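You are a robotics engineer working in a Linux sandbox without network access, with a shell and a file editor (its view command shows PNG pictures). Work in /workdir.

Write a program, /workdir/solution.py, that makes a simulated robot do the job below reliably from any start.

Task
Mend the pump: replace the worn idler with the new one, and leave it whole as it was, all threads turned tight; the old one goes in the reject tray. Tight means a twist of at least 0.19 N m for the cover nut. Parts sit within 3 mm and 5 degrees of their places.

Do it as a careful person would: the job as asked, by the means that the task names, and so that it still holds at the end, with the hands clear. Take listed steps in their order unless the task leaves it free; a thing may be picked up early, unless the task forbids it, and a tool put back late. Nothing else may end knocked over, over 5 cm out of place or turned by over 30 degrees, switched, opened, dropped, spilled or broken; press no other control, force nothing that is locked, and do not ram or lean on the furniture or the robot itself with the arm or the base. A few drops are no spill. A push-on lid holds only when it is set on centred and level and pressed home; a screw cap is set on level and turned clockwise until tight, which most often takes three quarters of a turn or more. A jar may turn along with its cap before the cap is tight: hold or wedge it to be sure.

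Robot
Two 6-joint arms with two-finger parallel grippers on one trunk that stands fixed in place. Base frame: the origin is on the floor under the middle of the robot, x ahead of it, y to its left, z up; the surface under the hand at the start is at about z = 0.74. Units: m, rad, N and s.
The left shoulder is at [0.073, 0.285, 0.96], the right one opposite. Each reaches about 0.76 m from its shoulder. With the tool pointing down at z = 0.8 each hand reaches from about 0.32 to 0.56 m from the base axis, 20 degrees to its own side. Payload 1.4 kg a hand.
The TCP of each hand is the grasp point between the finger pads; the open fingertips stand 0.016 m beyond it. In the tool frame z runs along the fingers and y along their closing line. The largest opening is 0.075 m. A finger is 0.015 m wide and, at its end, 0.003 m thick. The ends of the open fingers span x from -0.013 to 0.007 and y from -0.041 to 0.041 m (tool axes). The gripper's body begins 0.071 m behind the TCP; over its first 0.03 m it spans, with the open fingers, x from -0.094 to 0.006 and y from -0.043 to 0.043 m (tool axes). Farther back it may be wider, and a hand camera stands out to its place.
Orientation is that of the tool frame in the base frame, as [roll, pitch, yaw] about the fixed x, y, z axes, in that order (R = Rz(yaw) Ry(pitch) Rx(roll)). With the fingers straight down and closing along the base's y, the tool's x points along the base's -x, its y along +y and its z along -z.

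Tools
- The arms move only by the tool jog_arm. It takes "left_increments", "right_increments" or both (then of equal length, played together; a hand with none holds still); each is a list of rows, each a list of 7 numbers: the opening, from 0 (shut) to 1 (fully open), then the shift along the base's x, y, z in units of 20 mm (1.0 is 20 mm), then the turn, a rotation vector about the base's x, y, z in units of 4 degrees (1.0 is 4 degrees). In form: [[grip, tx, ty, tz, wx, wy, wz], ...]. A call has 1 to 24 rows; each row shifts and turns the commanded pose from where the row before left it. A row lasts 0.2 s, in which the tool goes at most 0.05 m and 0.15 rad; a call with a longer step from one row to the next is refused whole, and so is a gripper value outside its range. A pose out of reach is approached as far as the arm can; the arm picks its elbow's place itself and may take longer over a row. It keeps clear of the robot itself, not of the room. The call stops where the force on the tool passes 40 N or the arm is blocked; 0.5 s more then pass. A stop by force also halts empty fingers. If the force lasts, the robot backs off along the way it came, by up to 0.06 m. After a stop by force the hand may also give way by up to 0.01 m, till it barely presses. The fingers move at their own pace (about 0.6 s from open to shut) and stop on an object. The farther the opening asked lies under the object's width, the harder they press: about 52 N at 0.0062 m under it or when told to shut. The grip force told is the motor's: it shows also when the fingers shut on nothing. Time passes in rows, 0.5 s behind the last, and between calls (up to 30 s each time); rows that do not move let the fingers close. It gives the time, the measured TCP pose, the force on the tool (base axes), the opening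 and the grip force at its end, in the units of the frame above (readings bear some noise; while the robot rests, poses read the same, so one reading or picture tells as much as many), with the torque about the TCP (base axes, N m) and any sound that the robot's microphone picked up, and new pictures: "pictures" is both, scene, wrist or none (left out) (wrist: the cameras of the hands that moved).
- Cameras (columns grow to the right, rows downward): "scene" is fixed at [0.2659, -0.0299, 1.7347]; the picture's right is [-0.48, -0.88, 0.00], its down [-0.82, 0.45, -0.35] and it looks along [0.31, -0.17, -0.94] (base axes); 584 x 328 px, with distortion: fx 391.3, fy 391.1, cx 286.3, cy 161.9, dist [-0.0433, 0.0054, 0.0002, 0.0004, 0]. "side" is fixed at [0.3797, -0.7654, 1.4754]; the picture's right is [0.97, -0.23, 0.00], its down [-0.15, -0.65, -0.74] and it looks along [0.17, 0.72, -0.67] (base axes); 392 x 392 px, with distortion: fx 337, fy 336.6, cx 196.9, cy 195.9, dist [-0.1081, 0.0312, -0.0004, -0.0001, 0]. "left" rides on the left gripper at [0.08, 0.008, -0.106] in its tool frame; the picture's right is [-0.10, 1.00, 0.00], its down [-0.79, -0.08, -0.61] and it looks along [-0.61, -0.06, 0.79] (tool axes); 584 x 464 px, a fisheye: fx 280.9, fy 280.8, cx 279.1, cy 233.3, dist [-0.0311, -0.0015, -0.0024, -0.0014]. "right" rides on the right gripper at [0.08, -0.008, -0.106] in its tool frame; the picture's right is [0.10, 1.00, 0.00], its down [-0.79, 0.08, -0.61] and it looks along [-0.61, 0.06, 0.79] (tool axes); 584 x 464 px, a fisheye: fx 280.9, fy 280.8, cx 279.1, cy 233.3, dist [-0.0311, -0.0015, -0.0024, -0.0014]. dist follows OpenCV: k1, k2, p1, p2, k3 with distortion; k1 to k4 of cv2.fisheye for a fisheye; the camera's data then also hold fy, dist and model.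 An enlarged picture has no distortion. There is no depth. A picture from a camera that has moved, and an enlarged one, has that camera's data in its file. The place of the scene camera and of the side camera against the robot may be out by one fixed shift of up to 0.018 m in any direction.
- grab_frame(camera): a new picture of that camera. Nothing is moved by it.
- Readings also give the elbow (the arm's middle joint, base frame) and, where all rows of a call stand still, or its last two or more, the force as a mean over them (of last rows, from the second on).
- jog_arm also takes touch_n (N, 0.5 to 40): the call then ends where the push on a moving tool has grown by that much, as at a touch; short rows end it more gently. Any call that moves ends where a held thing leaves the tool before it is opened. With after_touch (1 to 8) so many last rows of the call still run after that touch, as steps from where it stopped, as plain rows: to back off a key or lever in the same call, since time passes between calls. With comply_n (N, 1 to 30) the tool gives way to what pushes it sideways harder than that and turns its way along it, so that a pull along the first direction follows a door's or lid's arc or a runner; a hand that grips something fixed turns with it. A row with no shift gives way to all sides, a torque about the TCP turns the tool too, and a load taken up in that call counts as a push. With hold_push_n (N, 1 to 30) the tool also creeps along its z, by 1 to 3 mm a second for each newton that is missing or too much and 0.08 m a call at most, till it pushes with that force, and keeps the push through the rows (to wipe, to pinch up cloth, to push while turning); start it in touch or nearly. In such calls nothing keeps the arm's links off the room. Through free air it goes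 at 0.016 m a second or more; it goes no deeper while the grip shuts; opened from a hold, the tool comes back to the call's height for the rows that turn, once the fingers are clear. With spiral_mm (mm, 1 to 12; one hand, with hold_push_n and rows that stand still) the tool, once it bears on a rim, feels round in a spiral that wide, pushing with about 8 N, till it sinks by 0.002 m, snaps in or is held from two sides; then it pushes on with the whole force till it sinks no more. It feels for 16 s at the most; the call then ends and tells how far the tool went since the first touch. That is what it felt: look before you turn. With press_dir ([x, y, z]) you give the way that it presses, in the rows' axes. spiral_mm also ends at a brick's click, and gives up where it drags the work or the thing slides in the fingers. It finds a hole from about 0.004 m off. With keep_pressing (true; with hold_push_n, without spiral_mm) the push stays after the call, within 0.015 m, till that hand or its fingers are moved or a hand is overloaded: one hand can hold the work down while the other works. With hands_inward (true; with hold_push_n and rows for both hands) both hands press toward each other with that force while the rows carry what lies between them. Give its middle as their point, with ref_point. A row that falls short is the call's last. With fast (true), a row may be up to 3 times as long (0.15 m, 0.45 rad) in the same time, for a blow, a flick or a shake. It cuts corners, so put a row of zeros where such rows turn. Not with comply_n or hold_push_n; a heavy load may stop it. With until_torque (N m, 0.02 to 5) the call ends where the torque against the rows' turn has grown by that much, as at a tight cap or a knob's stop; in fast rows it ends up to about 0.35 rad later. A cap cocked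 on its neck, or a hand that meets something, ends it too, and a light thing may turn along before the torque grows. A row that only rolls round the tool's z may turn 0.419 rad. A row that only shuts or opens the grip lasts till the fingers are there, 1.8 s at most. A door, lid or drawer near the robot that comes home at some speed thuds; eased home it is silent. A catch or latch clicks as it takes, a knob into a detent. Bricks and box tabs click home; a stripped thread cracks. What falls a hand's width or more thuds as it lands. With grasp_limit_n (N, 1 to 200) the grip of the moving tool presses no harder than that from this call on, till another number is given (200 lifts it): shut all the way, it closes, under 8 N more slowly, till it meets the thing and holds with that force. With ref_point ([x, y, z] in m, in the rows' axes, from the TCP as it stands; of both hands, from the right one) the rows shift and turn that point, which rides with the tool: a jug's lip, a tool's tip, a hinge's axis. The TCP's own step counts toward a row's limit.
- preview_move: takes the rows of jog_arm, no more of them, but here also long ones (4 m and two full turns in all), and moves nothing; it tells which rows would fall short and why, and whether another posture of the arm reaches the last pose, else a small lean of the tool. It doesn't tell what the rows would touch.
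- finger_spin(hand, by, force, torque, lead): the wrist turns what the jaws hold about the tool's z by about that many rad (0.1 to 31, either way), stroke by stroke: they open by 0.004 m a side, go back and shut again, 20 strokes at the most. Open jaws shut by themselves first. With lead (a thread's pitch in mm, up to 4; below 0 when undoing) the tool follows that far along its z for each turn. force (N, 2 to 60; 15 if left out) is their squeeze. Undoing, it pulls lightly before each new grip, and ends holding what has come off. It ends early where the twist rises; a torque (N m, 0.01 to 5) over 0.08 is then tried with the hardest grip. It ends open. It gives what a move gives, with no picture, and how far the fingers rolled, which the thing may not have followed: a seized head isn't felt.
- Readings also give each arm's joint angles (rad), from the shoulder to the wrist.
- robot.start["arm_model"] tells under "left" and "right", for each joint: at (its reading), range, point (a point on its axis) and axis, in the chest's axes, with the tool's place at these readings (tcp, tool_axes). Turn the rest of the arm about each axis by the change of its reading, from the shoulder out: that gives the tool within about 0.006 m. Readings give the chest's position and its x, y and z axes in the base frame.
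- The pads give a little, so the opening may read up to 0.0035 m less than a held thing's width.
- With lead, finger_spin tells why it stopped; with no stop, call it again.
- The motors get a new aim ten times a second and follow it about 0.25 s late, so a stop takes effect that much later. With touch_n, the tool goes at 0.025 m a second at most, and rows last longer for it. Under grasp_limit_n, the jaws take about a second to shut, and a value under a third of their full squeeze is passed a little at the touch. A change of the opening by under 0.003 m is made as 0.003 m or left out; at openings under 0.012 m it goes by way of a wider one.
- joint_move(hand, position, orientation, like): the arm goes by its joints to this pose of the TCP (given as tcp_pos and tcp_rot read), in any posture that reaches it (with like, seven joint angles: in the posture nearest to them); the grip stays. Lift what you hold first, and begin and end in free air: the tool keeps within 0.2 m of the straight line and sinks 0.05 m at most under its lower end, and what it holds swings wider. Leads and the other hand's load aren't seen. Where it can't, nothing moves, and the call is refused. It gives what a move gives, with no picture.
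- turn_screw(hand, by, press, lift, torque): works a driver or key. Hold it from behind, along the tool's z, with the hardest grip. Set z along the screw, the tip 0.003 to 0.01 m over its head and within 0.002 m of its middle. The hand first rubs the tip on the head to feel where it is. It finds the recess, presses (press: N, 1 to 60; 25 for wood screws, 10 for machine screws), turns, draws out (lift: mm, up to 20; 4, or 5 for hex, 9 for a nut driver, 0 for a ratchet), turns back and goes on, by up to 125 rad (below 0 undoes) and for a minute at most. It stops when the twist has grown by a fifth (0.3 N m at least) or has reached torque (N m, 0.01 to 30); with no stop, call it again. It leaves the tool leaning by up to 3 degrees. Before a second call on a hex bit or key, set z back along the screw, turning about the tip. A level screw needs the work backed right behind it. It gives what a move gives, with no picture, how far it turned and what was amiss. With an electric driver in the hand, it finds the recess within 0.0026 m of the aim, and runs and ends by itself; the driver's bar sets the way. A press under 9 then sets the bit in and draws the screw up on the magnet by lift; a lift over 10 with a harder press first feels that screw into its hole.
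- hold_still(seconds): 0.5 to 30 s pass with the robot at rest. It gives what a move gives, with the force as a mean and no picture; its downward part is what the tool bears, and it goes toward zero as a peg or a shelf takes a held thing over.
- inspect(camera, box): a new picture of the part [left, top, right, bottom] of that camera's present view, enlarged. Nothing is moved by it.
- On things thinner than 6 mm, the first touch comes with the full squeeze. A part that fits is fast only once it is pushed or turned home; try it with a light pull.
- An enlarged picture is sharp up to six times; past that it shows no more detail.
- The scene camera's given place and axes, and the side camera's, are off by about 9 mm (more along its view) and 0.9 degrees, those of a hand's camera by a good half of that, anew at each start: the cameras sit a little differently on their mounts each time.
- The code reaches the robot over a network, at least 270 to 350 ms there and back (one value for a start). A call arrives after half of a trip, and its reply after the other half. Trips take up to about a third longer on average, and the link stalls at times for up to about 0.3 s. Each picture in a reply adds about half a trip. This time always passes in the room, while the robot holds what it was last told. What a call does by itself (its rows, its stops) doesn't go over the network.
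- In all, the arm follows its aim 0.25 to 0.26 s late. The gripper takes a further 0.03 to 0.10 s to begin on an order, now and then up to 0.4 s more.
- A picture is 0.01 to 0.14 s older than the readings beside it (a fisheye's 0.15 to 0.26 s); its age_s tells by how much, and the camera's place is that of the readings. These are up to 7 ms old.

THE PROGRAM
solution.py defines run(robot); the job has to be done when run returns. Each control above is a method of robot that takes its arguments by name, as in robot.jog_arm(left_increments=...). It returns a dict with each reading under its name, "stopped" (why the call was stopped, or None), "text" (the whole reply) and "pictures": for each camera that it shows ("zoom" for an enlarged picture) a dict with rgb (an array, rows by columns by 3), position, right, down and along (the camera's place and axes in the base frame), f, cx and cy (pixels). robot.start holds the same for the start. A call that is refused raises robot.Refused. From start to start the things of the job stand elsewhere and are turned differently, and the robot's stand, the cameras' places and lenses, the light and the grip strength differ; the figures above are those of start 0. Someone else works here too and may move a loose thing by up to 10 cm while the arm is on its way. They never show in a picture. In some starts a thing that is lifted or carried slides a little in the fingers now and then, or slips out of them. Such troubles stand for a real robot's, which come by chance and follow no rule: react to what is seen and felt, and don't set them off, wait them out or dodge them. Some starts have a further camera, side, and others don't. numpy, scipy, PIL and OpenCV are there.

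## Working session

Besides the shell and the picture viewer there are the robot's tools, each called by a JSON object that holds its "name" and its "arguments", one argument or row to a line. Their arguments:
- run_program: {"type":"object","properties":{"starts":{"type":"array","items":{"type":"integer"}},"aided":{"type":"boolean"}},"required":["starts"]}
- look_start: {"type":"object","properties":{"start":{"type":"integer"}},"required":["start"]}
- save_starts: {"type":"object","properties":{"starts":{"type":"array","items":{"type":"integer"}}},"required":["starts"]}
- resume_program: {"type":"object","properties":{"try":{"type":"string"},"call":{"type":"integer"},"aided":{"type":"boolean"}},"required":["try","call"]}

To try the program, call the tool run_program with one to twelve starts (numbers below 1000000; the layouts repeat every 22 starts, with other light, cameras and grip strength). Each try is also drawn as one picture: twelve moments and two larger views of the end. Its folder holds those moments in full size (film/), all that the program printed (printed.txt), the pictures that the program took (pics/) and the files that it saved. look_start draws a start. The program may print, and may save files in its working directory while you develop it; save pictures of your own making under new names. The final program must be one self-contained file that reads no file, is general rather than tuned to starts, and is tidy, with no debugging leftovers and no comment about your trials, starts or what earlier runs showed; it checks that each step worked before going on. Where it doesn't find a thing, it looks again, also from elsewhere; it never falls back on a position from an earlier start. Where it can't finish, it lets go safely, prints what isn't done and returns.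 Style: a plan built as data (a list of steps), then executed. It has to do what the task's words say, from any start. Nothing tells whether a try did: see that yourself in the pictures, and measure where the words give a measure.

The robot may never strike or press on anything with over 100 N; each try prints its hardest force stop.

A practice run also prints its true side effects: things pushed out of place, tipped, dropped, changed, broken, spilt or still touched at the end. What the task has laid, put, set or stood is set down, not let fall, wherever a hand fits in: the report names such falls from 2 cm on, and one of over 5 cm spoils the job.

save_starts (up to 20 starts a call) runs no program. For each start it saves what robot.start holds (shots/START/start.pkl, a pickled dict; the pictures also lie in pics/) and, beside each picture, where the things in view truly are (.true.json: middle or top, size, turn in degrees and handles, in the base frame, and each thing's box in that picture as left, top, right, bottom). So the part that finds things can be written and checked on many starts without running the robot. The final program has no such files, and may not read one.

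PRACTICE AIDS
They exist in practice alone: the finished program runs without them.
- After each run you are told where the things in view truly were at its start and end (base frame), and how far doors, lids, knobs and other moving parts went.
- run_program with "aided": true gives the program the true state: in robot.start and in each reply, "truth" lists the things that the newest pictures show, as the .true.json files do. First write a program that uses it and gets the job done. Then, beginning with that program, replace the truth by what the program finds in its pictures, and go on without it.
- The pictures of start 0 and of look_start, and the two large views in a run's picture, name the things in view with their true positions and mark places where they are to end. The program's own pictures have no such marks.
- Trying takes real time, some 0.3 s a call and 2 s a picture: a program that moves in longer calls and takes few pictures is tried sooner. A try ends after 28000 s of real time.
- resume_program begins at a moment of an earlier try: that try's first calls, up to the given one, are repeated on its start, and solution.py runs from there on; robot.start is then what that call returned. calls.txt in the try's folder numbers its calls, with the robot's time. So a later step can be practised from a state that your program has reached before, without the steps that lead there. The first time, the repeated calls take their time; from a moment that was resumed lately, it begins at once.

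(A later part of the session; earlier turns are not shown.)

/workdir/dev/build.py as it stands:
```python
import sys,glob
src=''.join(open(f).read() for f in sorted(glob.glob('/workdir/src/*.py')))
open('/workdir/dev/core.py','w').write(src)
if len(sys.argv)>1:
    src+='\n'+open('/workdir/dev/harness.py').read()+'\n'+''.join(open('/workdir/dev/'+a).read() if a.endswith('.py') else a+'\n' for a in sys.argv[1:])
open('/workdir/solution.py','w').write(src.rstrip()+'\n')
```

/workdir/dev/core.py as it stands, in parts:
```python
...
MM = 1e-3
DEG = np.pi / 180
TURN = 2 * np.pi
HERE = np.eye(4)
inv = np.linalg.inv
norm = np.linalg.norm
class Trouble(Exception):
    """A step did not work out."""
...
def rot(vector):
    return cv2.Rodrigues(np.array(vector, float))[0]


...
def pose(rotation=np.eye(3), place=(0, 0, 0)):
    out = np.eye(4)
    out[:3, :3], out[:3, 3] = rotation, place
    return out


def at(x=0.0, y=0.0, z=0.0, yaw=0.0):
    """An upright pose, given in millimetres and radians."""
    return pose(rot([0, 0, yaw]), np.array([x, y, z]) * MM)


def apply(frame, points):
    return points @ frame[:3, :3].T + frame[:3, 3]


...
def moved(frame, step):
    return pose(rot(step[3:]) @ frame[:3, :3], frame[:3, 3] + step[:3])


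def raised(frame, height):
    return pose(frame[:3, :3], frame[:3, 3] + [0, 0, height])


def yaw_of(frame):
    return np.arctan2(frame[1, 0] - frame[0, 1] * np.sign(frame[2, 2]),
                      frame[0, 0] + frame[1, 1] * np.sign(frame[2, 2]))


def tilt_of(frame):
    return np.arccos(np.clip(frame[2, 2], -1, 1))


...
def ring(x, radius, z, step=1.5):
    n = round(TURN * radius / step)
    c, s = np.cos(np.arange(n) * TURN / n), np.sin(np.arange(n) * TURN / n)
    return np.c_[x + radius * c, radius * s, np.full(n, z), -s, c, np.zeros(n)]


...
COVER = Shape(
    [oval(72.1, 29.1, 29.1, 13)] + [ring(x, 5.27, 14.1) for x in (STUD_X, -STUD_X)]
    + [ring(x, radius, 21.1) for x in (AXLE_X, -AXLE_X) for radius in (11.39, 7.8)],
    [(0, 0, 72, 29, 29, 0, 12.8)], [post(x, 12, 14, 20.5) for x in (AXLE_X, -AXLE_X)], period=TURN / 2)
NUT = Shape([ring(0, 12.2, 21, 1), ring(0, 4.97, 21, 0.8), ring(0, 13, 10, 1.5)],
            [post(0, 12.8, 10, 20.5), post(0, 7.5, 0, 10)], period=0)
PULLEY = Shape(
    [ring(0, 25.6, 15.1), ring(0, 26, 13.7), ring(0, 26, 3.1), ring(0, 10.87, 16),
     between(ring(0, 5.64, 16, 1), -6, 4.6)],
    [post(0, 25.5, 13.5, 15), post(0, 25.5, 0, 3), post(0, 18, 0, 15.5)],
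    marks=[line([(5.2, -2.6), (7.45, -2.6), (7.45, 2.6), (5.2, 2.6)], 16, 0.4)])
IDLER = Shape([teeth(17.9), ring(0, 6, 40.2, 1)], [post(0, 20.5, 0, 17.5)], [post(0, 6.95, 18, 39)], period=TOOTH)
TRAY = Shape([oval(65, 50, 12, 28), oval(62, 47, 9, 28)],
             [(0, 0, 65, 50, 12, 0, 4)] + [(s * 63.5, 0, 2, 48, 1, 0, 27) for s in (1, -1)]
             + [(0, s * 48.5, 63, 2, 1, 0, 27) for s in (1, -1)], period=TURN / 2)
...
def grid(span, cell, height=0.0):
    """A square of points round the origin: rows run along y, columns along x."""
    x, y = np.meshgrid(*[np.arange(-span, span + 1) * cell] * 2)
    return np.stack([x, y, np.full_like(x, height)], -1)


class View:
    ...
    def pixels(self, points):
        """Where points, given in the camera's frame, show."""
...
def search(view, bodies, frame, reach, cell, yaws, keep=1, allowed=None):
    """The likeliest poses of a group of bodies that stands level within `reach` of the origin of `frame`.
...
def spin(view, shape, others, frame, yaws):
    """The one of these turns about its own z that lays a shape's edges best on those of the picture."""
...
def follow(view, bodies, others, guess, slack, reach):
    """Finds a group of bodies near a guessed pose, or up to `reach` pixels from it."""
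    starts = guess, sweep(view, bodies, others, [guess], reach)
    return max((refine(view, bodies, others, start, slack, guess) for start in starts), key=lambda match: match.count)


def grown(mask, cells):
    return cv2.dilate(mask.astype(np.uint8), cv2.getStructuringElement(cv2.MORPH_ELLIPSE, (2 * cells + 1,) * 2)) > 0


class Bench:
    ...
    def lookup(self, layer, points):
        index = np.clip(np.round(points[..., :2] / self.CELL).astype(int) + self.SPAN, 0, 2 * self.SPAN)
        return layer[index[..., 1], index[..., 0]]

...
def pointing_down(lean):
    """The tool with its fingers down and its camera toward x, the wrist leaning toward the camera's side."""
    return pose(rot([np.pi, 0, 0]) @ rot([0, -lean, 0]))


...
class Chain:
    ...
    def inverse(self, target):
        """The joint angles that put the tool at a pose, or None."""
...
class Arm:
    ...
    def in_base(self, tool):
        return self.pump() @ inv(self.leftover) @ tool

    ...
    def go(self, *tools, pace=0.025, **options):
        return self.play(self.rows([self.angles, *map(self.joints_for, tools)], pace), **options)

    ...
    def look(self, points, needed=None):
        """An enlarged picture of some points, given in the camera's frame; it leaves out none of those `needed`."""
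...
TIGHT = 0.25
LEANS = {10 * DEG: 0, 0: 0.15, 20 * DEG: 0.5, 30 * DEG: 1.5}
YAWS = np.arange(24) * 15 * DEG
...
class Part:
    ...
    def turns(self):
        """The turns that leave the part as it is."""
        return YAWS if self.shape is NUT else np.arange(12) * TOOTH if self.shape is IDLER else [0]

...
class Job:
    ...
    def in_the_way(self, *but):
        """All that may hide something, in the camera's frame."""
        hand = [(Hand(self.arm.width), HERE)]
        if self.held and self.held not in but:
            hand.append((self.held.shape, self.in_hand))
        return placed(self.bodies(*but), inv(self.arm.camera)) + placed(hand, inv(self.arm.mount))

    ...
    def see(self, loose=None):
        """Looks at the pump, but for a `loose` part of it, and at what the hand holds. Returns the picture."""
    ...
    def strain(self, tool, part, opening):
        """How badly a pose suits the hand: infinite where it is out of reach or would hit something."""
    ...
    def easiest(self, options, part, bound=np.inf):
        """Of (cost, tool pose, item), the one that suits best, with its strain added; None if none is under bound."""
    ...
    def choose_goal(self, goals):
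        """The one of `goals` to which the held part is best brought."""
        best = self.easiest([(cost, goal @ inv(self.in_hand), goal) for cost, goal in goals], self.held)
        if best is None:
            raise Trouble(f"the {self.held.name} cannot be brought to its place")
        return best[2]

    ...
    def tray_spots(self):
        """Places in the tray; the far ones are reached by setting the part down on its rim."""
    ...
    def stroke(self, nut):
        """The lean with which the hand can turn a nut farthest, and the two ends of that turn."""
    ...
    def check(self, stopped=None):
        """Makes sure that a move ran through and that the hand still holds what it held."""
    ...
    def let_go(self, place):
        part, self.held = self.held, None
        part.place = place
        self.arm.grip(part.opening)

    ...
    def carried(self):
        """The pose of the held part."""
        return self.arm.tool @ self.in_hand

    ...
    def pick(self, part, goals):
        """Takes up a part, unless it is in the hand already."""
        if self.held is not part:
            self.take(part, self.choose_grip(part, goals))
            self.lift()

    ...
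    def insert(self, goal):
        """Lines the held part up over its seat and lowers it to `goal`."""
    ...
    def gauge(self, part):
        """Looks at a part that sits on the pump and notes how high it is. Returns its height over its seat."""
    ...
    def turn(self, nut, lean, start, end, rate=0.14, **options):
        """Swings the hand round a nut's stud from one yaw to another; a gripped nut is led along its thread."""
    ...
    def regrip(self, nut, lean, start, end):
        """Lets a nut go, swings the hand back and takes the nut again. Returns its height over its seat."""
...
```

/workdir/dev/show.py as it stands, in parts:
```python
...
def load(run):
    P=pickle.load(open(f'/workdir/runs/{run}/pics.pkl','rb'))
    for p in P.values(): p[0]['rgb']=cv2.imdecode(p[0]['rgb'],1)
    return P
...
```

View /workdir/dev/m1.png

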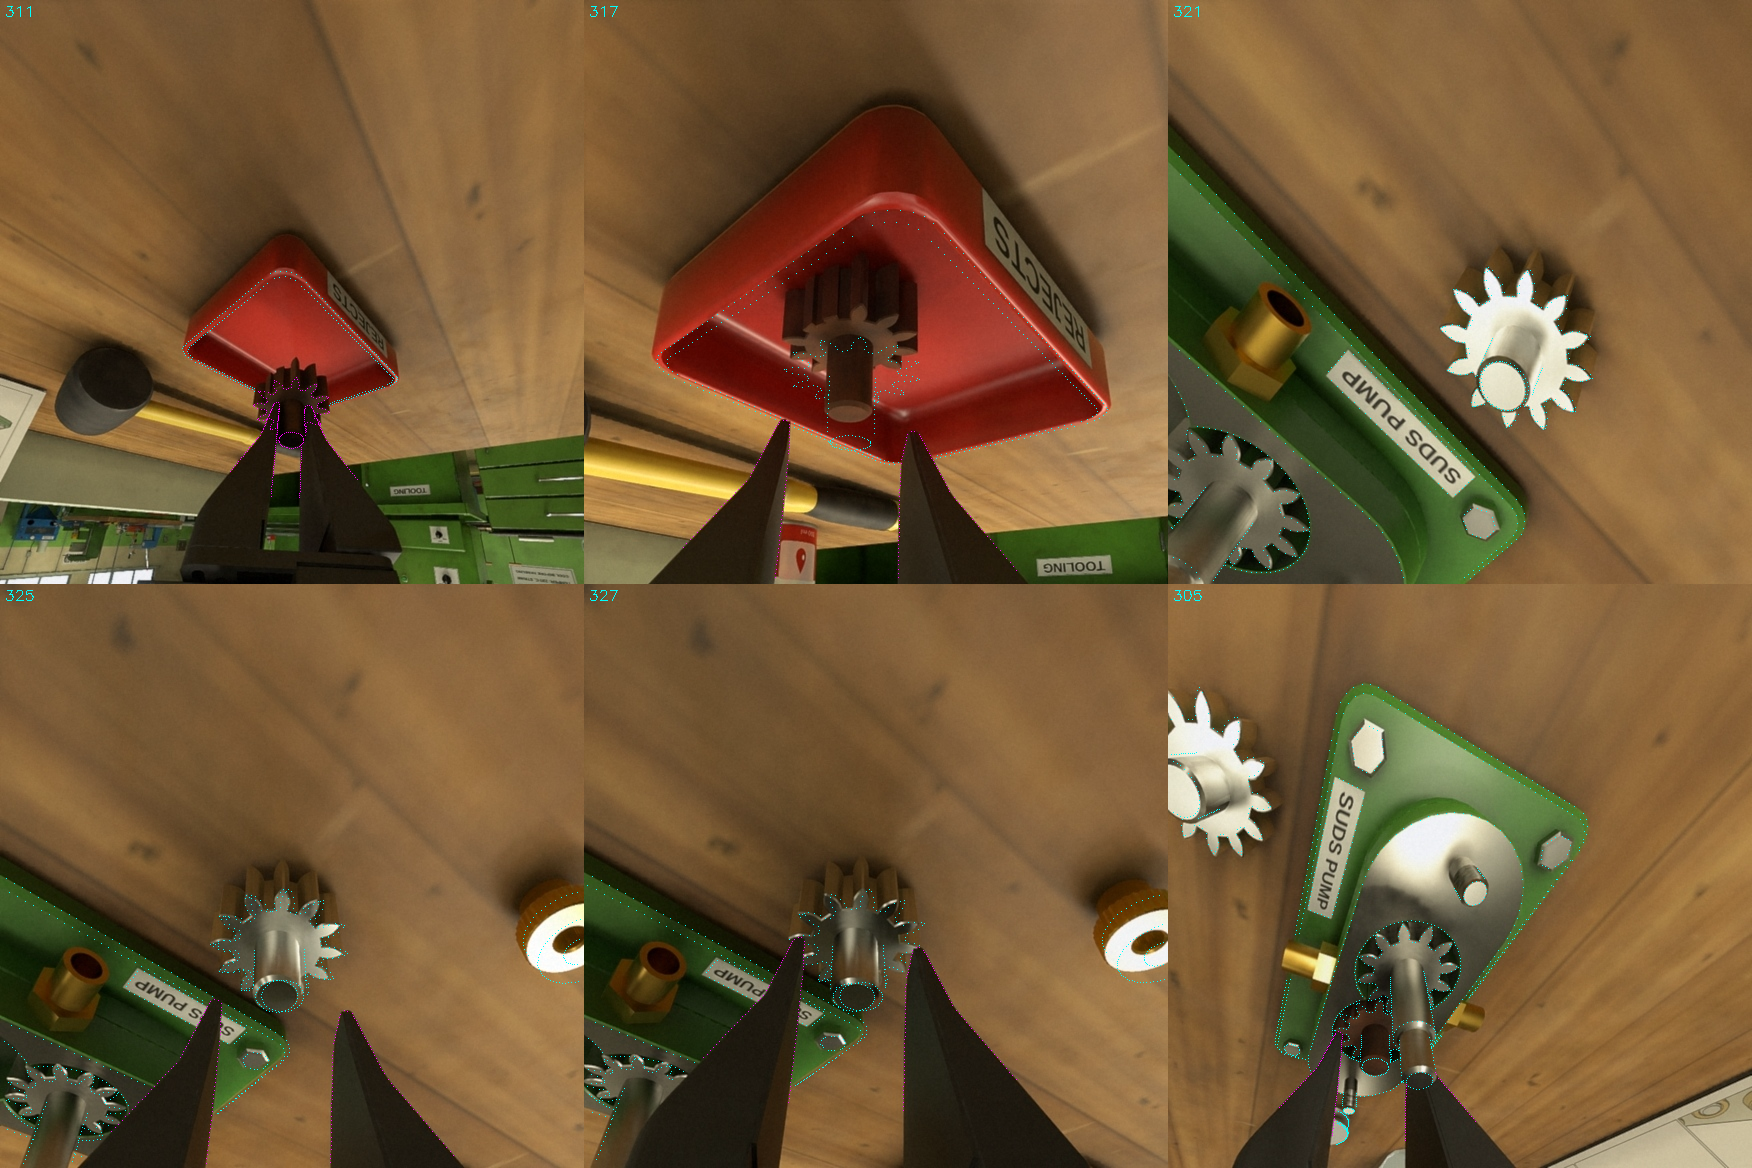

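```bash
cd /workdir && cat > dev/ed.py <<'E'
class Ed:
    def __init__(s,f): s.f='/workdir/src/'+f; s.s=open(s.f).read()
    def __enter__(s): return s
    def __call__(s,a,b):
        assert s.s.count(a)==1,(s.s.count(a),a); s.s=s.s.replace(a,b)
    def method(s,name,text):
        import re
        m=re.search(r'^(    @staticmethod\n)?    def '+name+r'\(.*?(?=^    def |^    @|^    # ----|^\S|\Z)',s.s,re.S|re.M); assert m,name
        tail=m.group(0)[len(m.group(0).rstrip('\n')):]
        s.s=s.s[:m.start()]+(text.strip('\n')+tail if text else '')+s.s[m.end():]
    def __exit__(s,t,*a):
        if t is None: open(s.f,'w').write(s.s)
E
python3 - <<'E'
import sys; sys.path.insert(0,'/workdir/dev')
from ed import Ed
with Ed('d_arm.py') as e:
    e.method('room','''
    def room(self, tool):
        """How far, in radians, the joints stay from their ends at a pose, and the hand from the robot's trunk."""
        target = self.in_base(tool)
        angles = self.chain.inverse(target)
        if angles is None:
            return -1.0
        angles, (low, high) = angles - self.errors[:6], self.chain.limits.T
        trunk = min(target[0, 3] - 0.27, (target @ self.mount)[0, 3] - 0.185)
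        return min((angles - low).min(), (high - angles).min(), angles[2] - 0.3, 3 * trunk)

    def within_reach(self, tool):
        """A pose, drawn toward the shoulder as far as the arm needs to take it."""
        inward = apply(inv(self.in_base(HERE)), self.chain.points[0]) - tool[:3, 3]
        step = np.r_[inward[:2] / norm(inward[:2]), 0, 0, 0, 0] * 5 * MM
        for _ in range(12 if norm(inward[:2]) > 0.4 else 0):
            if self.room(tool) < 0.01:
                tool = moved(tool, step)
        return tool
''')
    e('0.40 * np.array([np.cos(heading)','0.35 * np.array([np.cos(heading)')
    e('pointing_down(12 * DEG)','pointing_down(-3 * DEG)')
with Ed('e_job.py') as e:
    e('LEANS = {10 * DEG: 0, 0: 0.15, 20 * DEG: 0.5, 30 * DEG: 1.5}','LEANS = {10 * DEG: 0, 0: 0.15, 20 * DEG: 0.4, 30 * DEG: 1.5, 40 * DEG: 3}')
    e("PITCH = 1.25 * MM\n","PITCH, THREAD = 1.25 * MM, 6.3 * MM\n")
    e.method('examine','''
    def examine(self, part, guess, reach=25 * MM):
        """Looks closely for a part that stands near a pose, and notes where it is. Tells whether it is there."""
        arm, shape = self.arm, part.shape
        size = shape.high[0] + reach
        view = arm.look(apply(inv(arm.camera) @ guess, np.vstack([grid(1, size, z).reshape(-1, 3)
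                                                                  for z in (0, shape.high[2])])))
        frame, body, others = inv(arm.camera) @ guess, [(shape, HERE)], self.in_the_way(part)
        yaws = [0] if shape in (NUT, PULLEY) else np.arange(-15, 15, 2) * DEG
        slack = part.slack(10, 4, 0.7, 10 if len(yaws) > 1 else 1e-3)
        starts = frame, frame @ search(view, body, frame, reach, max(0.5 * MM, shape.high[0] / 80), yaws)[0]
        match = max((follow(view, body, others, start, slack, 10) for start in starts), key=lambda m: m.count)
        if match.support < 0.5 or match.count < 40:
            return False
        if shape is IDLER:
            red, green, _ = view.colour(apply(match.frame, ring(0, 3, 40)[:, :3] * MM))
            if (red > 1.28 * green) != (part.name == "worn idler"):
                return False
        if shape.marks:
            match.frame = spin(view, shape.marks, others, match.frame, np.arange(-180, 180, 1.5) * DEG)
        seen = arm.camera @ match.frame
        top = apply(seen, np.array([0, 0, part.hold]))
        part.place = pose(rot([0, 0, yaw_of(seen)]), top - [0, 0, part.hold])
        return True
''')
    e.method('spot','''
    def spot(self, part, view):
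        """Tries the likeliest places of a part in an overview. Tells whether it is at one of them."""
        shape, strange = part.shape, grown(self.bench.strange, 3)

        def possible(points):
            taken = [norm(points - other.place[:3, 3], axis=-1) < 20 * MM for other in self.parts.values()
                     if other.place is not None and other.shape is not TRAY]
            return self.bench.lookup(strange, points) & ~np.any(taken, 0)

        yaws = [0] if shape in (NUT, PULLEY) else np.arange(0, shape.period, 5 * DEG)
        guesses = search(view, [(shape, HERE)], inv(self.arm.camera), 0.36, max(1.2 * MM, shape.high[0] / 28), yaws, 3,
                         possible)
        return any(self.examine(part, guess, 12 * MM) for guess in guesses)
''')
    e('''    def easiest(self, options, part, bound=np.inf):
        """Of (cost, tool pose, item), the one that suits best, with its strain added; None if none is under bound."""
''','''    def easiest(self, options, part, bound=np.inf, known=None):
        """Of (cost, tool pose, item), the one that suits best, with its strain added; None if none is under bound."""
        known = {} if known is None else known
''')
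    e('''            cost += self.strain(tool, part, part.opening)
''','''            key = tuple(tool.round(4).flat)
            if key not in known:
                known[key] = self.strain(tool, part, part.opening)
            cost += known[key]
''')
    e.method('choose_grip','''
    def choose_grip(self, part, goals):
        """The grip that suits best both for taking a part and for bringing it to one of `goals`: (cost, pose)."""
        yaws = [0, np.pi] if part.shape is COVER else YAWS
        options = [(cost, part.place @ part.grip(yaw, lean), part.grip(yaw, lean))
                   for lean, cost in LEANS.items() for yaw in yaws]
        best, bound, known = None, np.inf, {}
        while take := self.easiest(options, part, bound, known):
            options = [option for option in options if option[2] is not take[2]]
            bring = self.easiest([(cost, goal @ take[2], None) for cost, goal in goals], part, bound - take[0], known)
            if bring:
                best, bound = take[2], take[0] + bring[0]
        if best is None:
            raise Trouble(f"there is no way to grip the {part.name}")
        return best
''')
    e('''            out = norm((apply(frame, place) - shoulder)[:2])
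            cost = 3 * norm(place) + 15 * max(0, abs(out - 0.37) - 0.05)
''','''            there = apply(frame, place)
            cost = 3 * norm(place) + 15 * max(0, norm((there - shoulder)[:2]) - 0.43) + 30 * max(0, 0.32 - there[0])
''')
    e('''np.array([0, 12, 24]) * DEG:''','''np.array([0, 10, 20, 30]) * DEG:''')
    e('''np.hypot(x, y) / 100 + 1.5 * tilt''','''np.hypot(x, y) / 100 + 3 * tilt''')
    e('''    def stroke(self, nut):''','''    def stroke(self, nut, leans=(10 * DEG, 15 * DEG, 20 * DEG)):''')
    e('''for lean in np.array([10, 15, 20]) * DEG:''','''for lean in leans:''')
    e('''            up, over = (raised(end, max(0, height - apply(end, points)[:, 2].min())) for end in (start, tool))
''','''            up, over = (arm.within_reach(raised(end, max(0, height - apply(end, points)[:, 2].min())))
                        for end in (start, tool))
''')
    e('''        self.let_go(pose(rot([0, 0, yaw_of(goal)]), goal[:3, 3]))
''','''        self.let_go(pose(rot([0, 0, yaw_of(goal)]), goal[:3, 3] - [0, 0, part.shape.high[0] * np.sin(tilt_of(goal))]))
''')
    e.method('comes_off','''
    def comes_off(self):
        """Pulls lightly at the held nut; tells whether it left its stud."""
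        for _ in range(2):
            self.arm.go(raised(self.arm.tool, 12 * MM), pace=0.003, touch_n=9)
            self.check()
            self.see()
            clear = self.carried()[2, 3] - self.held.seat[2, 3] - THREAD
            if not 0.6 * MM < clear < 3 * MM:
                break
        return clear > 1.5 * MM
''')
    e('''    def take(self, part, grip):''','''    def leave(self, place):
        """Lets the held part go and lifts the fingers clear of it."""
        part = self.held
        self.let_go(place)
        self.check(self.arm.go(raised(self.arm.tool, part.shape.high[2] - part.hold + 20 * MM), pace=0.006))

    def take(self, part, grip):''')
    e('''        self.let_go(pose(rot([0, 0, yaw_of(goal)]), goal[:3, 3] - [0, 0, part.shape.high[0] * np.sin(tilt_of(goal))]))
        self.check(arm.go(raised(arm.tool, part.shape.high[2] - part.hold + 20 * MM), pace=0.006))
''','''        self.leave(pose(rot([0, 0, yaw_of(goal)]), goal[:3, 3] - [0, 0, part.shape.high[0] * np.sin(tilt_of(goal))]))
''')
    e('''        self.let_go(goal)
        self.check(self.arm.go(raised(self.arm.tool, part.shape.high[2] - part.hold + 20 * MM), pace=0.006))
''','''        self.leave(goal)
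''')
    e('''        self.pick(part, self.tray_spots())
''','''        if part.place is not None and (abs((inv(tray.place) @ part.place)[:2, 3]) < TRAY.high[:2]).all():
            return
        self.pick(part, self.tray_spots())
''')
    e.method('screw_on','''
    def start_on_stud(self, nut):
        """Sets a nut on its stud and turns it till the thread holds it."""
        top = raised(nut.seat, THREAD)
        self.pick(nut, [(0, top @ at(yaw=yaw)) for yaw in YAWS])
        for _ in range(4):
            grip = inv(self.in_hand)
            lean, first, last = self.stroke(nut, [np.pi - tilt_of(grip)])
            self.insert(top @ at(yaw=last - yaw_of(grip)))
            self.check(self.arm.go(raised(self.arm.tool, -2 * MM)))
            self.check(self.turn(nut, lean, last, first))
            if not self.comes_off():
                nut.seated = True
                self.leave(raised(nut.seat, self.carried()[2, 3] - nut.seat[2, 3]))
                return self.gauge(nut)
        raise Trouble(f"the {nut.name} does not take its thread")

    def tighten(self, nut):
        """Turns a nut down until it is tight on the cover."""
        lean, first, last = self.stroke(nut)
        self.take(nut, nut.grip(last, lean))
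        height = THREAD
        for _ in range(30):
            stopped = self.turn(nut, lean, last, first, 0.14 if height > 1.3 * MM else 0.05, until_torque=TIGHT)
            reached = last - (last - yaw_of(self.arm.tool) + 0.5) % TURN + 0.5
            if stopped and height < 1.3 * MM:
                self.leave(nut.seat)
                return self.gauge(nut)
            height = self.regrip(nut, lean, reached, last)
        raise Trouble(f"the {nut.name} does not get tight")
''')
    e('''    (Job.screw_on, "first nut"),
    (Job.screw_on, "second nut"),
''','''    (Job.start_on_stud, "first nut"),
    (Job.start_on_stud, "second nut"),
    (Job.tighten, "first nut"),
    (Job.tighten, "second nut"),
''')
with Ed('c_vision.py') as e:
    e('''    def from_above(''','''    def colour(self, points):
        """The mean colour at some points."""
        columns, rows = np.clip(self.pixels(points), 0, self.size - 1).astype(int).T
        return self.rgb[rows, columns].mean(0)

    def from_above(''')
E
python3 dev/build.py && cat > dev/t12.py <<'E'
import sys,pickle,json,time
sys.path.insert(0,'/workdir/dev')
from core import *
np.set_printoptions(precision=2,suppress=True,linewidth=200)
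class R: pass
def g(T): return f"yaw{yaw_of(T)/DEG:.0f} lean{180-tilt_of(T)/DEG:.0f}"
for n in map(int,sys.argv[1:]):
    r=R();r.start=pickle.load(open(f'/workdir/shots/{n}/start.pkl','rb'));job=Job(r);T={}
    import glob
    for f in glob.glob(f'/workdir/shots/{n}/pics/*.true.json'):
        for t in json.load(open(f))['things']: T[t['name']]=t
    c=T['pump cover']['centre'];P=pose(rot([0,0,-np.pi/2]),[c[0],c[1],.74]);job.arm.first_guess=P
    def pl(t): return inv(P)@pose(rot([0,0,t['yaw']*DEG]),[*t['centre'][:2],.74])
    if 'idler' not in T or 'reject tray' not in T: print(n,'missing',list(T));continue
    p=job.parts;p['tray'].place=pl(T['reject tray']);p['new idler'].place=pl(T['idler'])
    s=f"{n} pump{c[:2]} ";t0=time.time()
    def attempt(f):
        try: return f()
        except Trouble as e: return 'FAIL '+str(e)
    p['pulley'].place=None
    for k in('first nut','second nut'): s+=str(attempt(lambda:(np.array(job.stroke(p[k]))/DEG).round()))
    for k in('first nut','second nut','cover'): p[k].place=None
    def do(part,goals):
        grip=job.choose_grip(part,goals);at_=part.place@grip;job.held=part;job.in_hand=inv(grip);part.place=None;goal=job.choose_goal(goals);job.held=None
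        return f"{g(at_)} room{job.arm.room(at_):.2f} -> {g(goal@grip)} tilt{tilt_of(goal)/DEG:.0f} room{job.arm.room(goal@grip):.2f}"
    s+=' worn: '+attempt(lambda:do(p['worn idler'],job.tray_spots()));p['worn idler'].place=None
    i=p['new idler'];s+=f" | new{i.place[:2,3]*1000}: "+attempt(lambda:do(i,[(0,i.seat@at(yaw=y)) for y in i.turns()]))
    print(s,f'{time.time()-t0:.0f}s',flush=True)
E
(python3 dev/t12.py $(seq 0 10) > /tmp/a.txt &  python3 dev/t12.py $(seq 11 21) > /tmp/b.txt; wait); cat /tmp/a.txt /tmp/b.txt
```

```text
0 pump[0.47, -0.2] [  10. -174.    6.][ 10. -49.  41.] worn: yaw-165 lean10 room0.58 -> yaw-45 lean20 tilt10 room0.38 | new[-32. 144.]: yaw-50 lean30 room0.76 -> yaw-15 lean30 tilt0 room0.59 3s
1 pump[0.47, -0.1] [  10. -161.   19.][ 10. -48.  52.] worn: yaw0 lean20 room0.60 -> yaw-45 lean30 tilt10 room0.31 | new[191. -91.]: yaw-85 lean10 room0.29 -> yaw-165 lean10 tilt0 room0.35 5s
2 pump[0.47, -0.1] [  10. -161.   19.][ 10. -48.  52.] worn: yaw0 lean20 room0.60 -> yaw-45 lean30 tilt10 room0.32 | new[-45. -85.]: yaw-56 lean10 room0.33 -> yaw-165 lean10 tilt0 room0.35 5s
3 pump[0.52, -0.25] [  10. -181.   -1.][ 10. -47.  33.] worn: yaw0 lean20 room0.51 -> yaw-60 lean20 tilt0 room0.45 | new[ 21. -81.]: yaw-74 lean10 room0.48 -> yaw-165 lean10 tilt0 room0.57 2s
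4 pump[0.47, -0.1] [  10. -161.   19.][ 10. -48.  52.] worn: yaw0 lean20 room0.60 -> yaw-45 lean30 tilt10 room0.32 | new[ 248. -102.]: yaw-103 lean10 room0.25 -> yaw-165 lean10 tilt0 room0.35 5s
5 pump[0.52, -0.2] [  10. -175.    5.][ 10. -51.  39.] worn: yaw0 lean20 room0.59 -> yaw-60 lean30 tilt10 room0.45 | new[138. -70.]: yaw-104 lean10 room0.50 -> yaw-165 lean10 tilt0 room0.53 4s
6 pump[0.47, -0.25] [  10. -181.   -1.][ 10. -46.  34.] worn: yaw-165 lean10 room0.60 -> yaw-60 lean10 tilt0 room0.42 | new[ 94. 109.]: yaw-108 lean10 room0.40 -> yaw-165 lean10 tilt0 room0.60 1s
7 pump[0.47, -0.1] [  10. -161.   19.][ 10. -48.  52.] worn: yaw0 lean20 room0.60 -> yaw-45 lean30 tilt10 room0.32 | new[ 53. 101.]: yaw-79 lean20 room0.80 -> yaw-0 lean20 tilt0 room0.60 5s
8 pump[0.47, -0.2] [  10. -174.    6.][ 10. -49.  41.] worn: yaw-165 lean10 room0.58 -> yaw-60 lean10 tilt0 room0.44 | new[ 192. -101.]: yaw-103 lean10 room0.25 -> yaw-165 lean10 tilt0 room0.58 1s
9 pump[0.52, -0.15] [  10. -169.   11.][ 10. -46.  44.] worn: yaw-165 lean10 room0.47 -> yaw-45 lean30 tilt20 room0.37 | new[ 97. -72.]: yaw-70 lean10 room0.52 -> yaw-165 lean10 tilt0 room0.47 6s
10 pump[0.47, -0.2] [  10. -174.    6.][ 10. -49.  41.] worn: yaw-165 lean10 room0.58 -> yaw-60 lean10 tilt0 room0.43 | new[ 96. 128.]: yaw-92 lean20 room0.74 -> yaw-0 lean20 tilt0 room0.60 1s
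11 pump[0.47, -0.2] [  10. -174.    6.][ 10. -49.  41.] worn: yaw-165 lean10 room0.58 -> yaw-45 lean20 tilt10 room0.38 | new[200.   0.]: yaw-93 lean10 room0.55 -> yaw-165 lean10 tilt0 room0.58 2s
12 pump[0.52, -0.2] [  10. -175.    5.][ 10. -51.  39.] worn: yaw0 lean20 room0.59 -> yaw-60 lean30 tilt10 room0.45 | new[177.  -9.]: yaw-110 lean10 room0.69 -> yaw-165 lean10 tilt0 room0.53 4s
13 pump[0.52, -0.15] [  10. -169.   11.][ 10. -46.  44.] worn: yaw-165 lean10 room0.47 -> yaw-45 lean30 tilt20 room0.37 | new[ 108. -152.]: yaw-89 lean10 room0.25 -> yaw-165 lean10 tilt0 room0.47 6s
14 pump[0.52, -0.15] [  10. -169.   11.][ 10. -46.  44.] worn: yaw-165 lean10 room0.47 -> yaw-45 lean30 tilt20 room0.37 | new[-30. -77.]: yaw-45 lean10 room0.51 -> yaw-165 lean10 tilt0 room0.47 6s
15 pump[0.47, -0.2] [  10. -174.    6.][ 10. -49.  41.] worn: yaw-165 lean10 room0.58 -> yaw-45 lean20 tilt10 room0.37 | new[-157.  -28.]: yaw-71 lean10 room0.50 -> yaw-165 lean10 tilt0 room0.58 2s
16 pump[0.47, -0.2] [  10. -175.    5.][ 10. -49.  41.] worn: yaw-165 lean10 room0.58 -> yaw-45 lean20 tilt10 room0.37 | new[121. -34.]: yaw-107 lean10 room0.46 -> yaw-165 lean10 tilt0 room0.58 3s
17 pump[0.47, -0.2] [  10. -174.    6.][ 10. -49.  41.] worn: yaw-165 lean10 room0.58 -> yaw-60 lean10 tilt0 room0.55 | new[   5. -113.]: yaw-64 lean10 room0.25 -> yaw-165 lean10 tilt0 room0.58 1s
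18 pump[0.47, -0.15] [  10. -168.   12.][ 10. -53.  47.] worn: yaw0 lean20 room0.60 -> yaw-45 lean30 tilt10 room0.53 | new[ 116. -102.]: yaw-80 lean10 room0.26 -> yaw-165 lean10 tilt0 room0.46 4s
19 pump[0.47, -0.2] [  10. -174.    6.][ 10. -49.  41.] worn: yaw-165 lean10 room0.58 -> yaw-45 lean20 tilt10 room0.37 | new[  -1. -136.]: yaw-78 lean10 room0.16 -> yaw-165 lean10 tilt0 room0.58 2s
20 pump[0.52, -0.15] [  10. -169.   11.][ 10. -46.  44.] worn: yaw-165 lean10 room0.47 -> yaw-45 lean30 tilt20 room0.37 | new[62. 85.]: yaw-67 lean20 room0.57 -> yaw-0 lean20 tilt0 room0.60 6s
21 pump[0.47, -0.25] [  10. -181.   -1.][ 10. -46.  34.] worn: yaw-165 lean10 room0.60 -> yaw-60 lean10 tilt0 room0.41 | new[  54. -140.]: yaw-117 lean10 room0.16 -> yaw-165 lean10 tilt0 room0.60 1s
```

```bash
cd /workdir && python3 dev/build.py STOP_AFTER=99
```

```text
(no output)
```

{"name": "run_program", "arguments": {
  "starts": [0,8,2,9],
  "aided": true
}}

```text
start 0: the program ran to its end; ended at 656 s after 320 calls; force stops 0; side effects: pump worn is still touched; picture: runs/013_start0/film.png
truly, at the start (base frame, m): idler middle [0.614, -0.168, 0.76], turned -140.0 degrees; pump cover middle [0.47, -0.2, 0.792], turned -90.0 degrees; pump pulley middle [0.47, -0.182, 0.83], turned -90.0 degrees; cover nut middle [0.47, -0.142, 0.806], turned -90.0 degrees; cover nut middle [0.47, -0.258, 0.806], turned -90.0 degrees; worn idler middle [0.471, -0.219, 0.784], turned 75.0 degrees; pump scrap top [0.495, 0.07, 0.744], turned -87.0 degrees; reject tray middle [0.495, 0.07, 0.754], turned -87.0 degrees; safety goggles middle [0.625, -0.46, 0.777], turned -102.0 degrees
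truly, at the end (base frame, m): driving gear middle [0.47, -0.182, 0.801], turned -90.0 degrees; idler middle [0.614, -0.168, 0.76], turned -140.0 degrees; pump cover middle [0.369, -0.442, 0.75], turned 136.0 degrees; pump pulley middle [0.475, -0.372, 0.748], turned -119.0 degrees; cover nut middle [0.338, -0.117, 0.75], turned -109.0 degrees; cover nut middle [0.339, -0.206, 0.75], turned 3.0 degrees; worn idler middle [0.472, -0.219, 0.804], turned 75.0 degrees; pump scrap top [0.495, 0.07, 0.744], turned -87.0 degrees; safety goggles middle [0.625, -0.46, 0.777], turned -102.0 degrees; reject tray middle [0.495, 0.07, 0.754], turned -87.0 degrees; rubber mallet middle [0.655, 0.13, 0.769], turned -86.0 degrees; leaflet middle [0.851, -0.255, 0.873], turned -86.0 degrees
.04, -0.06, 0.02] w0.0573 g51.9 stopped in row 10 (right hand): the force on the tool changed by as much as was asked; the commanded pose now lies on the row's line, as far along as the tool got
  #308 {'touch_n': 6} t632.9 F[0.2, 0.3, 4.3] M[-0.29, 0.04, 0.01] w0.0573 g52.0 stopped in row 3 (right hand): the force on the tool changed by as much as was asked; the commanded pose now lies on the row's line, as far along as the tool got
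  examine #311 cover True 0.80/290 0.80/290 guess [ 245. -100.    0.] -> [ 244.87 -100.54    1.13] r[  -0.     -0.   -134.32]
===== 9 discard ('worn idler',) #311 t636.2 cpu60
= choose_grip(worn idler, .) -> [ 5.24 -1.4  37.6 ] yaw-15.0 lean20.0
> take(worn idler, [ 5.24 -1.4  37.6 ] yaw-15.0 lean20.0) #311 t636.2
  see #313 0.93/699 jump [ 0.62 -0.25 -0.  ] r[ 0.02 -0.13  0.13] tool [ 25.25   0.03 101.83] yaw-1.1 lean19.4
  > steer(worn idler, ., 0.0030) #313 t643.4
    see #315 0.91/671 jump [-0.89  0.04 -0.1 ] r[0.02 0.05 0.13] tool [21.37 -1.58 89.83] yaw-0.1 lean20.9
  > steer(worn idler, ., 0.0012) #315 t646.7
    see #317 0.94/562 jump [ 0.01  0.08 -1.04] r[0.   0.16 0.03] tool [22.52  0.65 65.56] yaw0.3 lean20.2
  #319 {'grasp_limit_n': 45} t653.9 F[2.0, 0.1, 4.5] M[-0.04, 0.17, 0.03] w0.0131 g43.7 
> lift() #319 t653.9
  #320 {'touch_n': 25} t656.1 F[0.9, -0.2, -3.3] M[0.01, -0.02, 0.03] w0.0131 g43.5 
= choose_goal(.) -> [-270.59   25.44    2.47] r[  0.   0. -30.]
Traceback (most recent call last):
  File "solution.py", line 1450, in run
    job.carry_out(*step); save_state(job,index+1)
    ~~~~~~~~~~~~~^^^^^^^
  File "solution.py", line 1348, in carry_out
    return action(self, *(self.parts[name] for name in names))
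  File "solution.py", line 1296, in discard
    self.travel(raised(self.choose_goal(self.tray_spots()), 50 * MM) @ inv(self.in_hand))
    ~~~~~~~~~~~^^^^^^^^^^^^^^^^^^^^^^^^^^^^^^^^^^^^^^^^^^^^^^^^^^^^^^^^^^^^^^^^^^^^^^^^^^
  File "solution.py", line 1043, in travel
    self.check(arm.go(up, *path, raised(tool, min(over[2, 3] - tool[2, 3], 10 * MM)), tool, pace=0.02))
               ~~~~~~^^^^^^^^^^^^^^^^^^^^^^^^^^^^^^^^^^^^^^^^^^^^^^^^^^^^^^^^^^^^^^^^^^^^^^^^^^^^^^^^^
  File "solution.py", line 681, in go
    return self.play(self.rows([self.angles, *map(self.joints_for, tools)], pace), **options)
                               ^^^^^^^^^^^^^^^^^^^^^^^^^^^^^^^^^^^^^^^^^^^
  File "solution.py", line 659, in joints_for
    raise Trouble("a pose is out of reach")
<run_path>.Trouble: a pose is out of reach

start 8: the program ran to its end; ended at 673 s after 333 calls; force stops 1, the hardest at 40 N; side effects: none; picture: runs/013_start8/film.png
truly, at the start (base frame, m): driving gear middle [0.47, -0.182, 0.801], turned -90.0 degrees; idler middle [0.369, -0.392, 0.76], turned 47.0 degrees; pump cover middle [0.47, -0.2, 0.792], turned -90.0 degrees; pump pulley middle [0.47, -0.182, 0.83], turned -90.0 degrees; cover nut middle [0.47, -0.142, 0.806], turned -90.0 degrees; cover nut middle [0.47, -0.258, 0.806], turned -90.0 degrees; worn idler middle [0.471, -0.219, 0.784], turned 75.0 degrees; pump scrap top [0.421, -0.062, 0.744], turned -153.0 degrees; reject tray middle [0.421, -0.062, 0.754], turned -153.0 degrees; safety goggles middle [0.625, -0.46, 0.777], turned -102.0 degrees
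truly, at the end (base frame, m): driving gear middle [0.47, -0.182, 0.801], turned -90.0 degrees; idler middle [0.369, -0.392, 0.76], turned 47.0 degrees; pump cover middle [0.47, -0.2, 0.792], turned -90.0 degrees; pump pulley middle [0.473, -0.37, 0.748], turned -120.0 degrees; cover nut middle [0.412, -0.343, 0.75], turned -55.0 degrees; cover nut middle [0.339, -0.192, 0.75], turned 21.0 degrees; worn idler middle [0.471, -0.219, 0.784], turned 75.0 degrees; pump scrap top [0.421, -0.062, 0.744], turned -153.0 degrees; safety goggles middle [0.625, -0.46, 0.777], turned -102.0 degrees; reject tray middle [0.421, -0.062, 0.754], turned -153.0 degrees
.79 -166.4   -11.95] -> [  78.92 -166.33  -11.78] r[ 0.  0. -0.]
  > steer(second nut, ., 0.0012) #312 t634.5
    examine #314 second nut True 0.51/74 0.45/66 guess [  78.92 -166.33  -11.78] -> [  78.48 -166.78  -11.43] r[ 0.  0. -0.]
  #316 {'grasp_limit_n': 35} t641.2 F[-0.4, 0.7, 8.2] M[-0.04, 0.0, 0.03] w0.0255 g5.9 stops so far: 1, the hardest at 40 N | stopped in row 1 (right hand): the force on the tool passed its limit at 40 N (the readings are from after the stop); the commanded pose is now the measured one
> lift() #316 t641.2
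  #317 {'touch_n': 25} t642.9 F[0.2, 0.1, -0.8] M[0.04, -0.03, 0.02] w0.0248 g30.5 stops so far: 1, the hardest at 40 N
= choose_goal(.) -> [ 110. -100.    0.] r[  0.   0. -30.]
> set_down([ 110. -100.    0.] r[  0.   0. -30.]) #317 t642.9
  #319 {'touch_n': 6} t649.5 F[-0.1, 1.3, 1.1] M[0.02, 0.02, 0.01] w0.0248 g30.4 stops so far: 1, the hardest at 40 N
  #320 {'touch_n': 6} t651.5 F[-1.5, 0.0, 0.3] M[0.0, -0.02, 0.01] w0.0248 g30.6 stops so far: 1, the hardest at 40 N | stopped in row 6 (right hand): the force on the tool changed by as much as was asked; the commanded pose now lies on the row's line, as far along as the tool got
  examine #323 second nut False 0.40/58 0.32/46 guess [ 110. -100.    0.] -> 
Looking again: the second nut has been moved.
> find(second nut) #323 t654.6
  > overlook(-0.0212) #323 t654.6
    see #325 0.86/761 jump [ 1.45 -0.08  0.89] r[ 0.14  0.01 -0.23] tool [113.03 -50.66 202.83] yaw-91.1 lean1.9
  = overlook(-0.0212) -> .
  examine #327 second nut True 0.67/99 0.67/99 guess [ 111.6 -103.2    0. ] -> [ 111.34 -102.91   -5.13] r[0. 0. 0.]
= choose_grip(second nut, .) -> [ 0.   -4.02 23.43] yaw-90.0 lean10.0
> take(second nut, [ 0.   -4.02 23.43] yaw-90.0 lean10.0) #327 t659.0
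  examine #329 second nut False 0.00/0 0.09/9 guess [ 111.34 -102.91   -5.13] -> 
Looking again: the second nut has been moved.
> find(second nut) #329 t665.5
  > overlook(-0.0228) #329 t665.5
    see #331 0.87/769 jump [-0.89 -0.06 -0.08] r[ 0.01 -0.05  0.15] tool [112.79 -46.03 198.43] yaw-90.6 lean1.2
  = overlook(-0.0228) -> .
  examine #333 second nut True 0.64/93 0.66/95 guess [142.8 -60.    0. ] -> [142.11 -58.44  -6.72] r[0. 0. 0.]
Traceback (most recent call last):
  File "solution.py", line 1450, in run
    job.carry_out(*step); save_state(job,index+1)
    ~~~~~~~~~~~~~^^^^^^^
  File "solution.py", line 1352, in carry_out
    raise Trouble("things keep going astray")
<run_path>.Trouble: things keep going astray

start 2: the program ran to its end; ended at 1009 s after 425 calls; force stops 0; side effects: pump idler is still touched; picture: runs/013_start2/film.png
truly, at the start (base frame, m): driving gear middle [0.47, -0.082, 0.801], turned -90.0 degrees; idler middle [0.385, -0.055, 0.76], turned -116.0 degrees; pump cover middle [0.47, -0.1, 0.792], turned -90.0 degrees; pump pulley middle [0.47, -0.082, 0.83], turned -90.0 degrees; cover nut middle [0.47, -0.042, 0.806], turned -90.0 degrees; cover nut middle [0.47, -0.158, 0.806], turned -90.0 degrees; worn idler middle [0.471, -0.119, 0.784], turned 75.0 degrees; pump scrap top [0.495, 0.17, 0.744], turned -87.0 degrees; reject tray middle [0.495, 0.17, 0.754], turned -87.0 degrees; safety goggles middle [0.625, -0.36, 0.777], turned -102.0 degrees
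truly, at the end (base frame, m): driving gear middle [0.47, -0.082, 0.801], turned -90.0 degrees; idler middle [0.47, -0.118, 0.785], turned 136.0 degrees; pump cover middle [0.416, -0.344, 0.75], turned 136.0 degrees; pump pulley middle [0.342, -0.195, 0.748], turned -105.0 degrees; cover nut middle [0.339, 0.027, 0.75], turned -98.0 degrees; cover nut middle [0.477, -0.255, 0.75], turned -22.0 degrees; worn idler middle [0.503, 0.176, 0.764], turned 33.0 degrees; pump scrap top [0.495, 0.17, 0.744], turned -87.0 degrees; safety goggles middle [0.625, -0.36, 0.777], turned -102.0 degrees; reject tray middle [0.495, 0.17, 0.754], turned -87.0 degrees; rubber mallet middle [0.655, 0.23, 0.769], turned -86.0 degrees; leaflet middle [0.848, -0.145, 0.873], turned -94.0 degrees
-0.06, -0.01] w0.0133 g46.2 the right tool went since the first touch: [0.0001, 0.0004, 0.0002]
  see #415 0.89/75 0.86/633 jump [2.09 0.83 1.07] r[-0.07 -0.01 -0.24] carried [16.48 -0.84 26.09] r[   1.26   -1.66 -105.8 ] hand [ 4.58 -0.42 33.5 ]
  #416 {'touch_n': 10} t967.2 F[-0.1, -0.2, 7.1] M[0.02, -0.11, 0.01] w0.0133 g46.0 stopped in row 3 (right hand): the force on the tool changed by as much as was asked; the commanded pose now lies on the row's line, as far along as the tool got
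  see #417 0.90/75 0.86/636 jump [-0.36 -0.23 -1.  ] r[-0.11  0.02  0.04] carried [16.5  -0.92 26.22] r[   1.43   -2.15 -105.87] hand [ 4.56 -0.47 33.35]
  #418 {'hold_push_n': 10, 'spiral_mm': 3, 'press_dir': [0, 0, -1]} t985.1 F[-4.2, -2.9, 8.7] M[0.12, -0.18, 0.0] w0.0133 g45.9 the right tool went since the first touch: [0.0002, 0.0003, 0.0002]
  see #419 0.88/73 0.85/627 jump [ 0.23 -0.47  0.96] r[-0.04 -0.16  0.05] carried [15.89 -1.22 27.3 ] r[   1.73   -2.8  -105.64] hand [ 5.14 -0.37 32.41]
  #420 {'touch_n': 14} t988.0 F[-0.6, -0.1, 5.6] M[0.08, -0.12, 0.0] w0.0133 g46.5 stopped in row 4 (right hand): the force on the tool changed by as much as was asked; the commanded pose now lies on the row's line, as far along as the tool got
  see #421 0.90/75 0.85/632 jump [-0.46 -0.22 -1.02] r[-0.12  0.05  0.  ] carried [15.67 -1.08 27.35] r[   1.82   -2.46 -105.28] hand [ 5.3  -0.27 32.31]
  #422 {'hold_push_n': 14, 'spiral_mm': 3, 'press_dir': [0, 0, -1]} t1005.9 F[-5.7, -5.4, 6.3] M[0.48, -0.61, 0.08] w0.0133 g46.9 the right tool went since the first touch: [0.0002, 0.0002, 0.0001]
  see #423 0.91/75 0.84/629 jump [ 0.91 -0.29  0.84] r[ 0.07 -0.22  0.17] carried [15.91 -1.14 27.47] r[   1.96   -3.09 -104.75] hand [ 5.73  0.06 32.45]
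  see #425 0.90/75 0.83/623 jump [-0.14 -0.13 -4.44] r[-0.29 -0.01  0.02] carried [15.89 -1.11 27.37] r[   1.21   -2.86 -104.9 ] hand [ 5.87  0.21 32.57]
Traceback (most recent call last):
  File "solution.py", line 1450, in run
    job.carry_out(*step); save_state(job,index+1)
    ~~~~~~~~~~~~~^^^^^^^
  File "solution.py", line 1348, in carry_out
    return action(self, *(self.parts[name] for name in names))
  File "solution.py", line 1305, in fit
    self.insert(goal)
    ~~~~~~~~~~~^^^^^^
  File "solution.py", line 1414, in g
    try: r=f(job,*a,**k)
           ~^^^^^^^^^^^^
  File "solution.py", line 1166, in insert
    raise Trouble(f"the {part.name} does not go onto its seat")
<run_path>.Trouble: the new idler does not go onto its seat

start 9: the program ran to its end; ended at 143 s after 75 calls; force stops 0; side effects: none; picture: runs/013_start9/film.png
truly, at the start (base frame, m): idler middle [0.448, -0.247, 0.76], turned 20.0 degrees; pump cover middle [0.52, -0.15, 0.792], turned -90.0 degrees; pump pulley middle [0.52, -0.132, 0.83], turned -90.0 degrees; cover nut middle [0.52, -0.092, 0.806], turned -90.0 degrees; cover nut middle [0.52, -0.208, 0.806], turned -90.0 degrees; worn idler middle [0.521, -0.169, 0.784], turned 75.0 degrees; pump scrap top [0.545, 0.12, 0.744], turned -87.0 degrees; reject tray middle [0.545, 0.12, 0.754], turned -87.0 degrees; safety goggles middle [0.675, -0.41, 0.777], turned -102.0 degrees
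truly, at the end (base frame, m): driving gear middle [0.52, -0.132, 0.801], turned -94.0 degrees; idler middle [0.448, -0.247, 0.76], turned 20.0 degrees; pump cover middle [0.52, -0.15, 0.792], turned -90.0 degrees; pump pulley middle [0.52, -0.132, 0.83], turned -95.0 degrees; cover nut middle [0.52, -0.092, 0.806], turned -90.0 degrees; cover nut middle [0.52, -0.208, 0.806], turned -90.0 degrees; worn idler middle [0.521, -0.169, 0.784], turned 75.0 degrees; pump scrap top [0.545, 0.12, 0.744], turned -87.0 degrees; safety goggles middle [0.675, -0.41, 0.777], turned -102.0 degrees; reject tray middle [0.545, 0.12, 0.754], turned -87.0 degrees
look(0.0000) -> .
  examine #60 pulley False 0.23/39 0.25/40 guess [-78.   69.6   0. ] -> 
  examine #61 pulley False 0.09/27 0.09/26 guess [228. 108.   0.] -> 
  examine #62 pulley False 0.25/87 0.30/101 guess [ 26.4 270.    0. ] -> 
  > overlook(0.5236) #62 t112.1
    see #64 0.84/655 jump [ 0.48 -0.11 -1.72] r[-0.25 -0.4   0.26] tool [ -23.2  -159.75  197.95] yaw-59.7 lean3.5
  = overlook(0.5236) -> .
  examine #66 pulley False 0.15/50 0.13/46 guess [ 18.  332.4   0. ] -> 
  examine #67 pulley False 0.09/25 0.09/26 guess [-235.2   12.     0. ] -> 
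  examine #68 pulley False 0.18/61 0.18/61 guess [220.8 144.    0. ] -> 
  > overlook(-0.6109) #68 t123.5
    see #71 0.71/757 0.71/754 jump [-0.95 -0.72 -1.35] r[ 0.45  0.71 -0.01] tool [ 352.35 -171.12  201.65] yaw-125.0 lean2.3
  = overlook(-0.6109) -> .
  examine #73 pulley False 0.11/37 0.12/41 guess [242.4 189.6   0. ] -> 
  examine #74 pulley False 0.09/30 0.09/32 guess [266.4 100.8   0. ] -> 
  examine #75 pulley False 0.20/70 0.21/73 guess [217.2 348.    0. ] -> 
Traceback (most recent call last):
  File "solution.py", line 1348, in carry_out
    return action(self, *(self.parts[name] for name in names))
  File "solution.py", line 1274, in park
    self.set_down(self.choose_goal(goals))
    ~~~~~~~~~~~~~^^^^^^^^^^^^^^^^^^^^^^^^^
  File "solution.py", line 1414, in g
    try: r=f(job,*a,**k)
           ~^^^^^^^^^^^^
  File "solution.py", line 1132, in set_down
    self.travel(raised(goal, 12 * MM) @ inv(self.in_hand))
    ~~~~~~~~~~~^^^^^^^^^^^^^^^^^^^^^^^^^^^^^^^^^^^^^^^^^^^
  File "solution.py", line 1043, in travel
    self.check(arm.go(up, *path, raised(tool, min(over[2, 3] - tool[2, 3], 10 * MM)), tool, pace=0.02))
    ~~~~~~~~~~^^^^^^^^^^^^^^^^^^^^^^^^^^^^^^^^^^^^^^^^^^^^^^^^^^^^^^^^^^^^^^^^^^^^^^^^^^^^^^^^^^^^^^^^^
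  File "solution.py", line 1050, in check
    raise Astray(part, "left the fingers")
<run_path>.Astray: the pulley left the fingers

During handling of the above exception, another exception occurred:

Traceback (most recent call last):
  File "solution.py", line 1450, in run
    job.carry_out(*step); save_state(job,index+1)
    ~~~~~~~~~~~~~^^^^^^^
  File "solution.py", line 1351, in carry_out
    self.find(astray.part)
    ~~~~~~~~~^^^^^^^^^^^^^
  File "solution.py", line 1414, in g
    try: r=f(job,*a,**k)
           ~^^^^^^^^^^^^
  File "solution.py", line 920, in find
    raise Trouble(f"the {part.name} is nowhere to be seen")
<run_path>.Trouble: the pulley is nowhere to be seen
```

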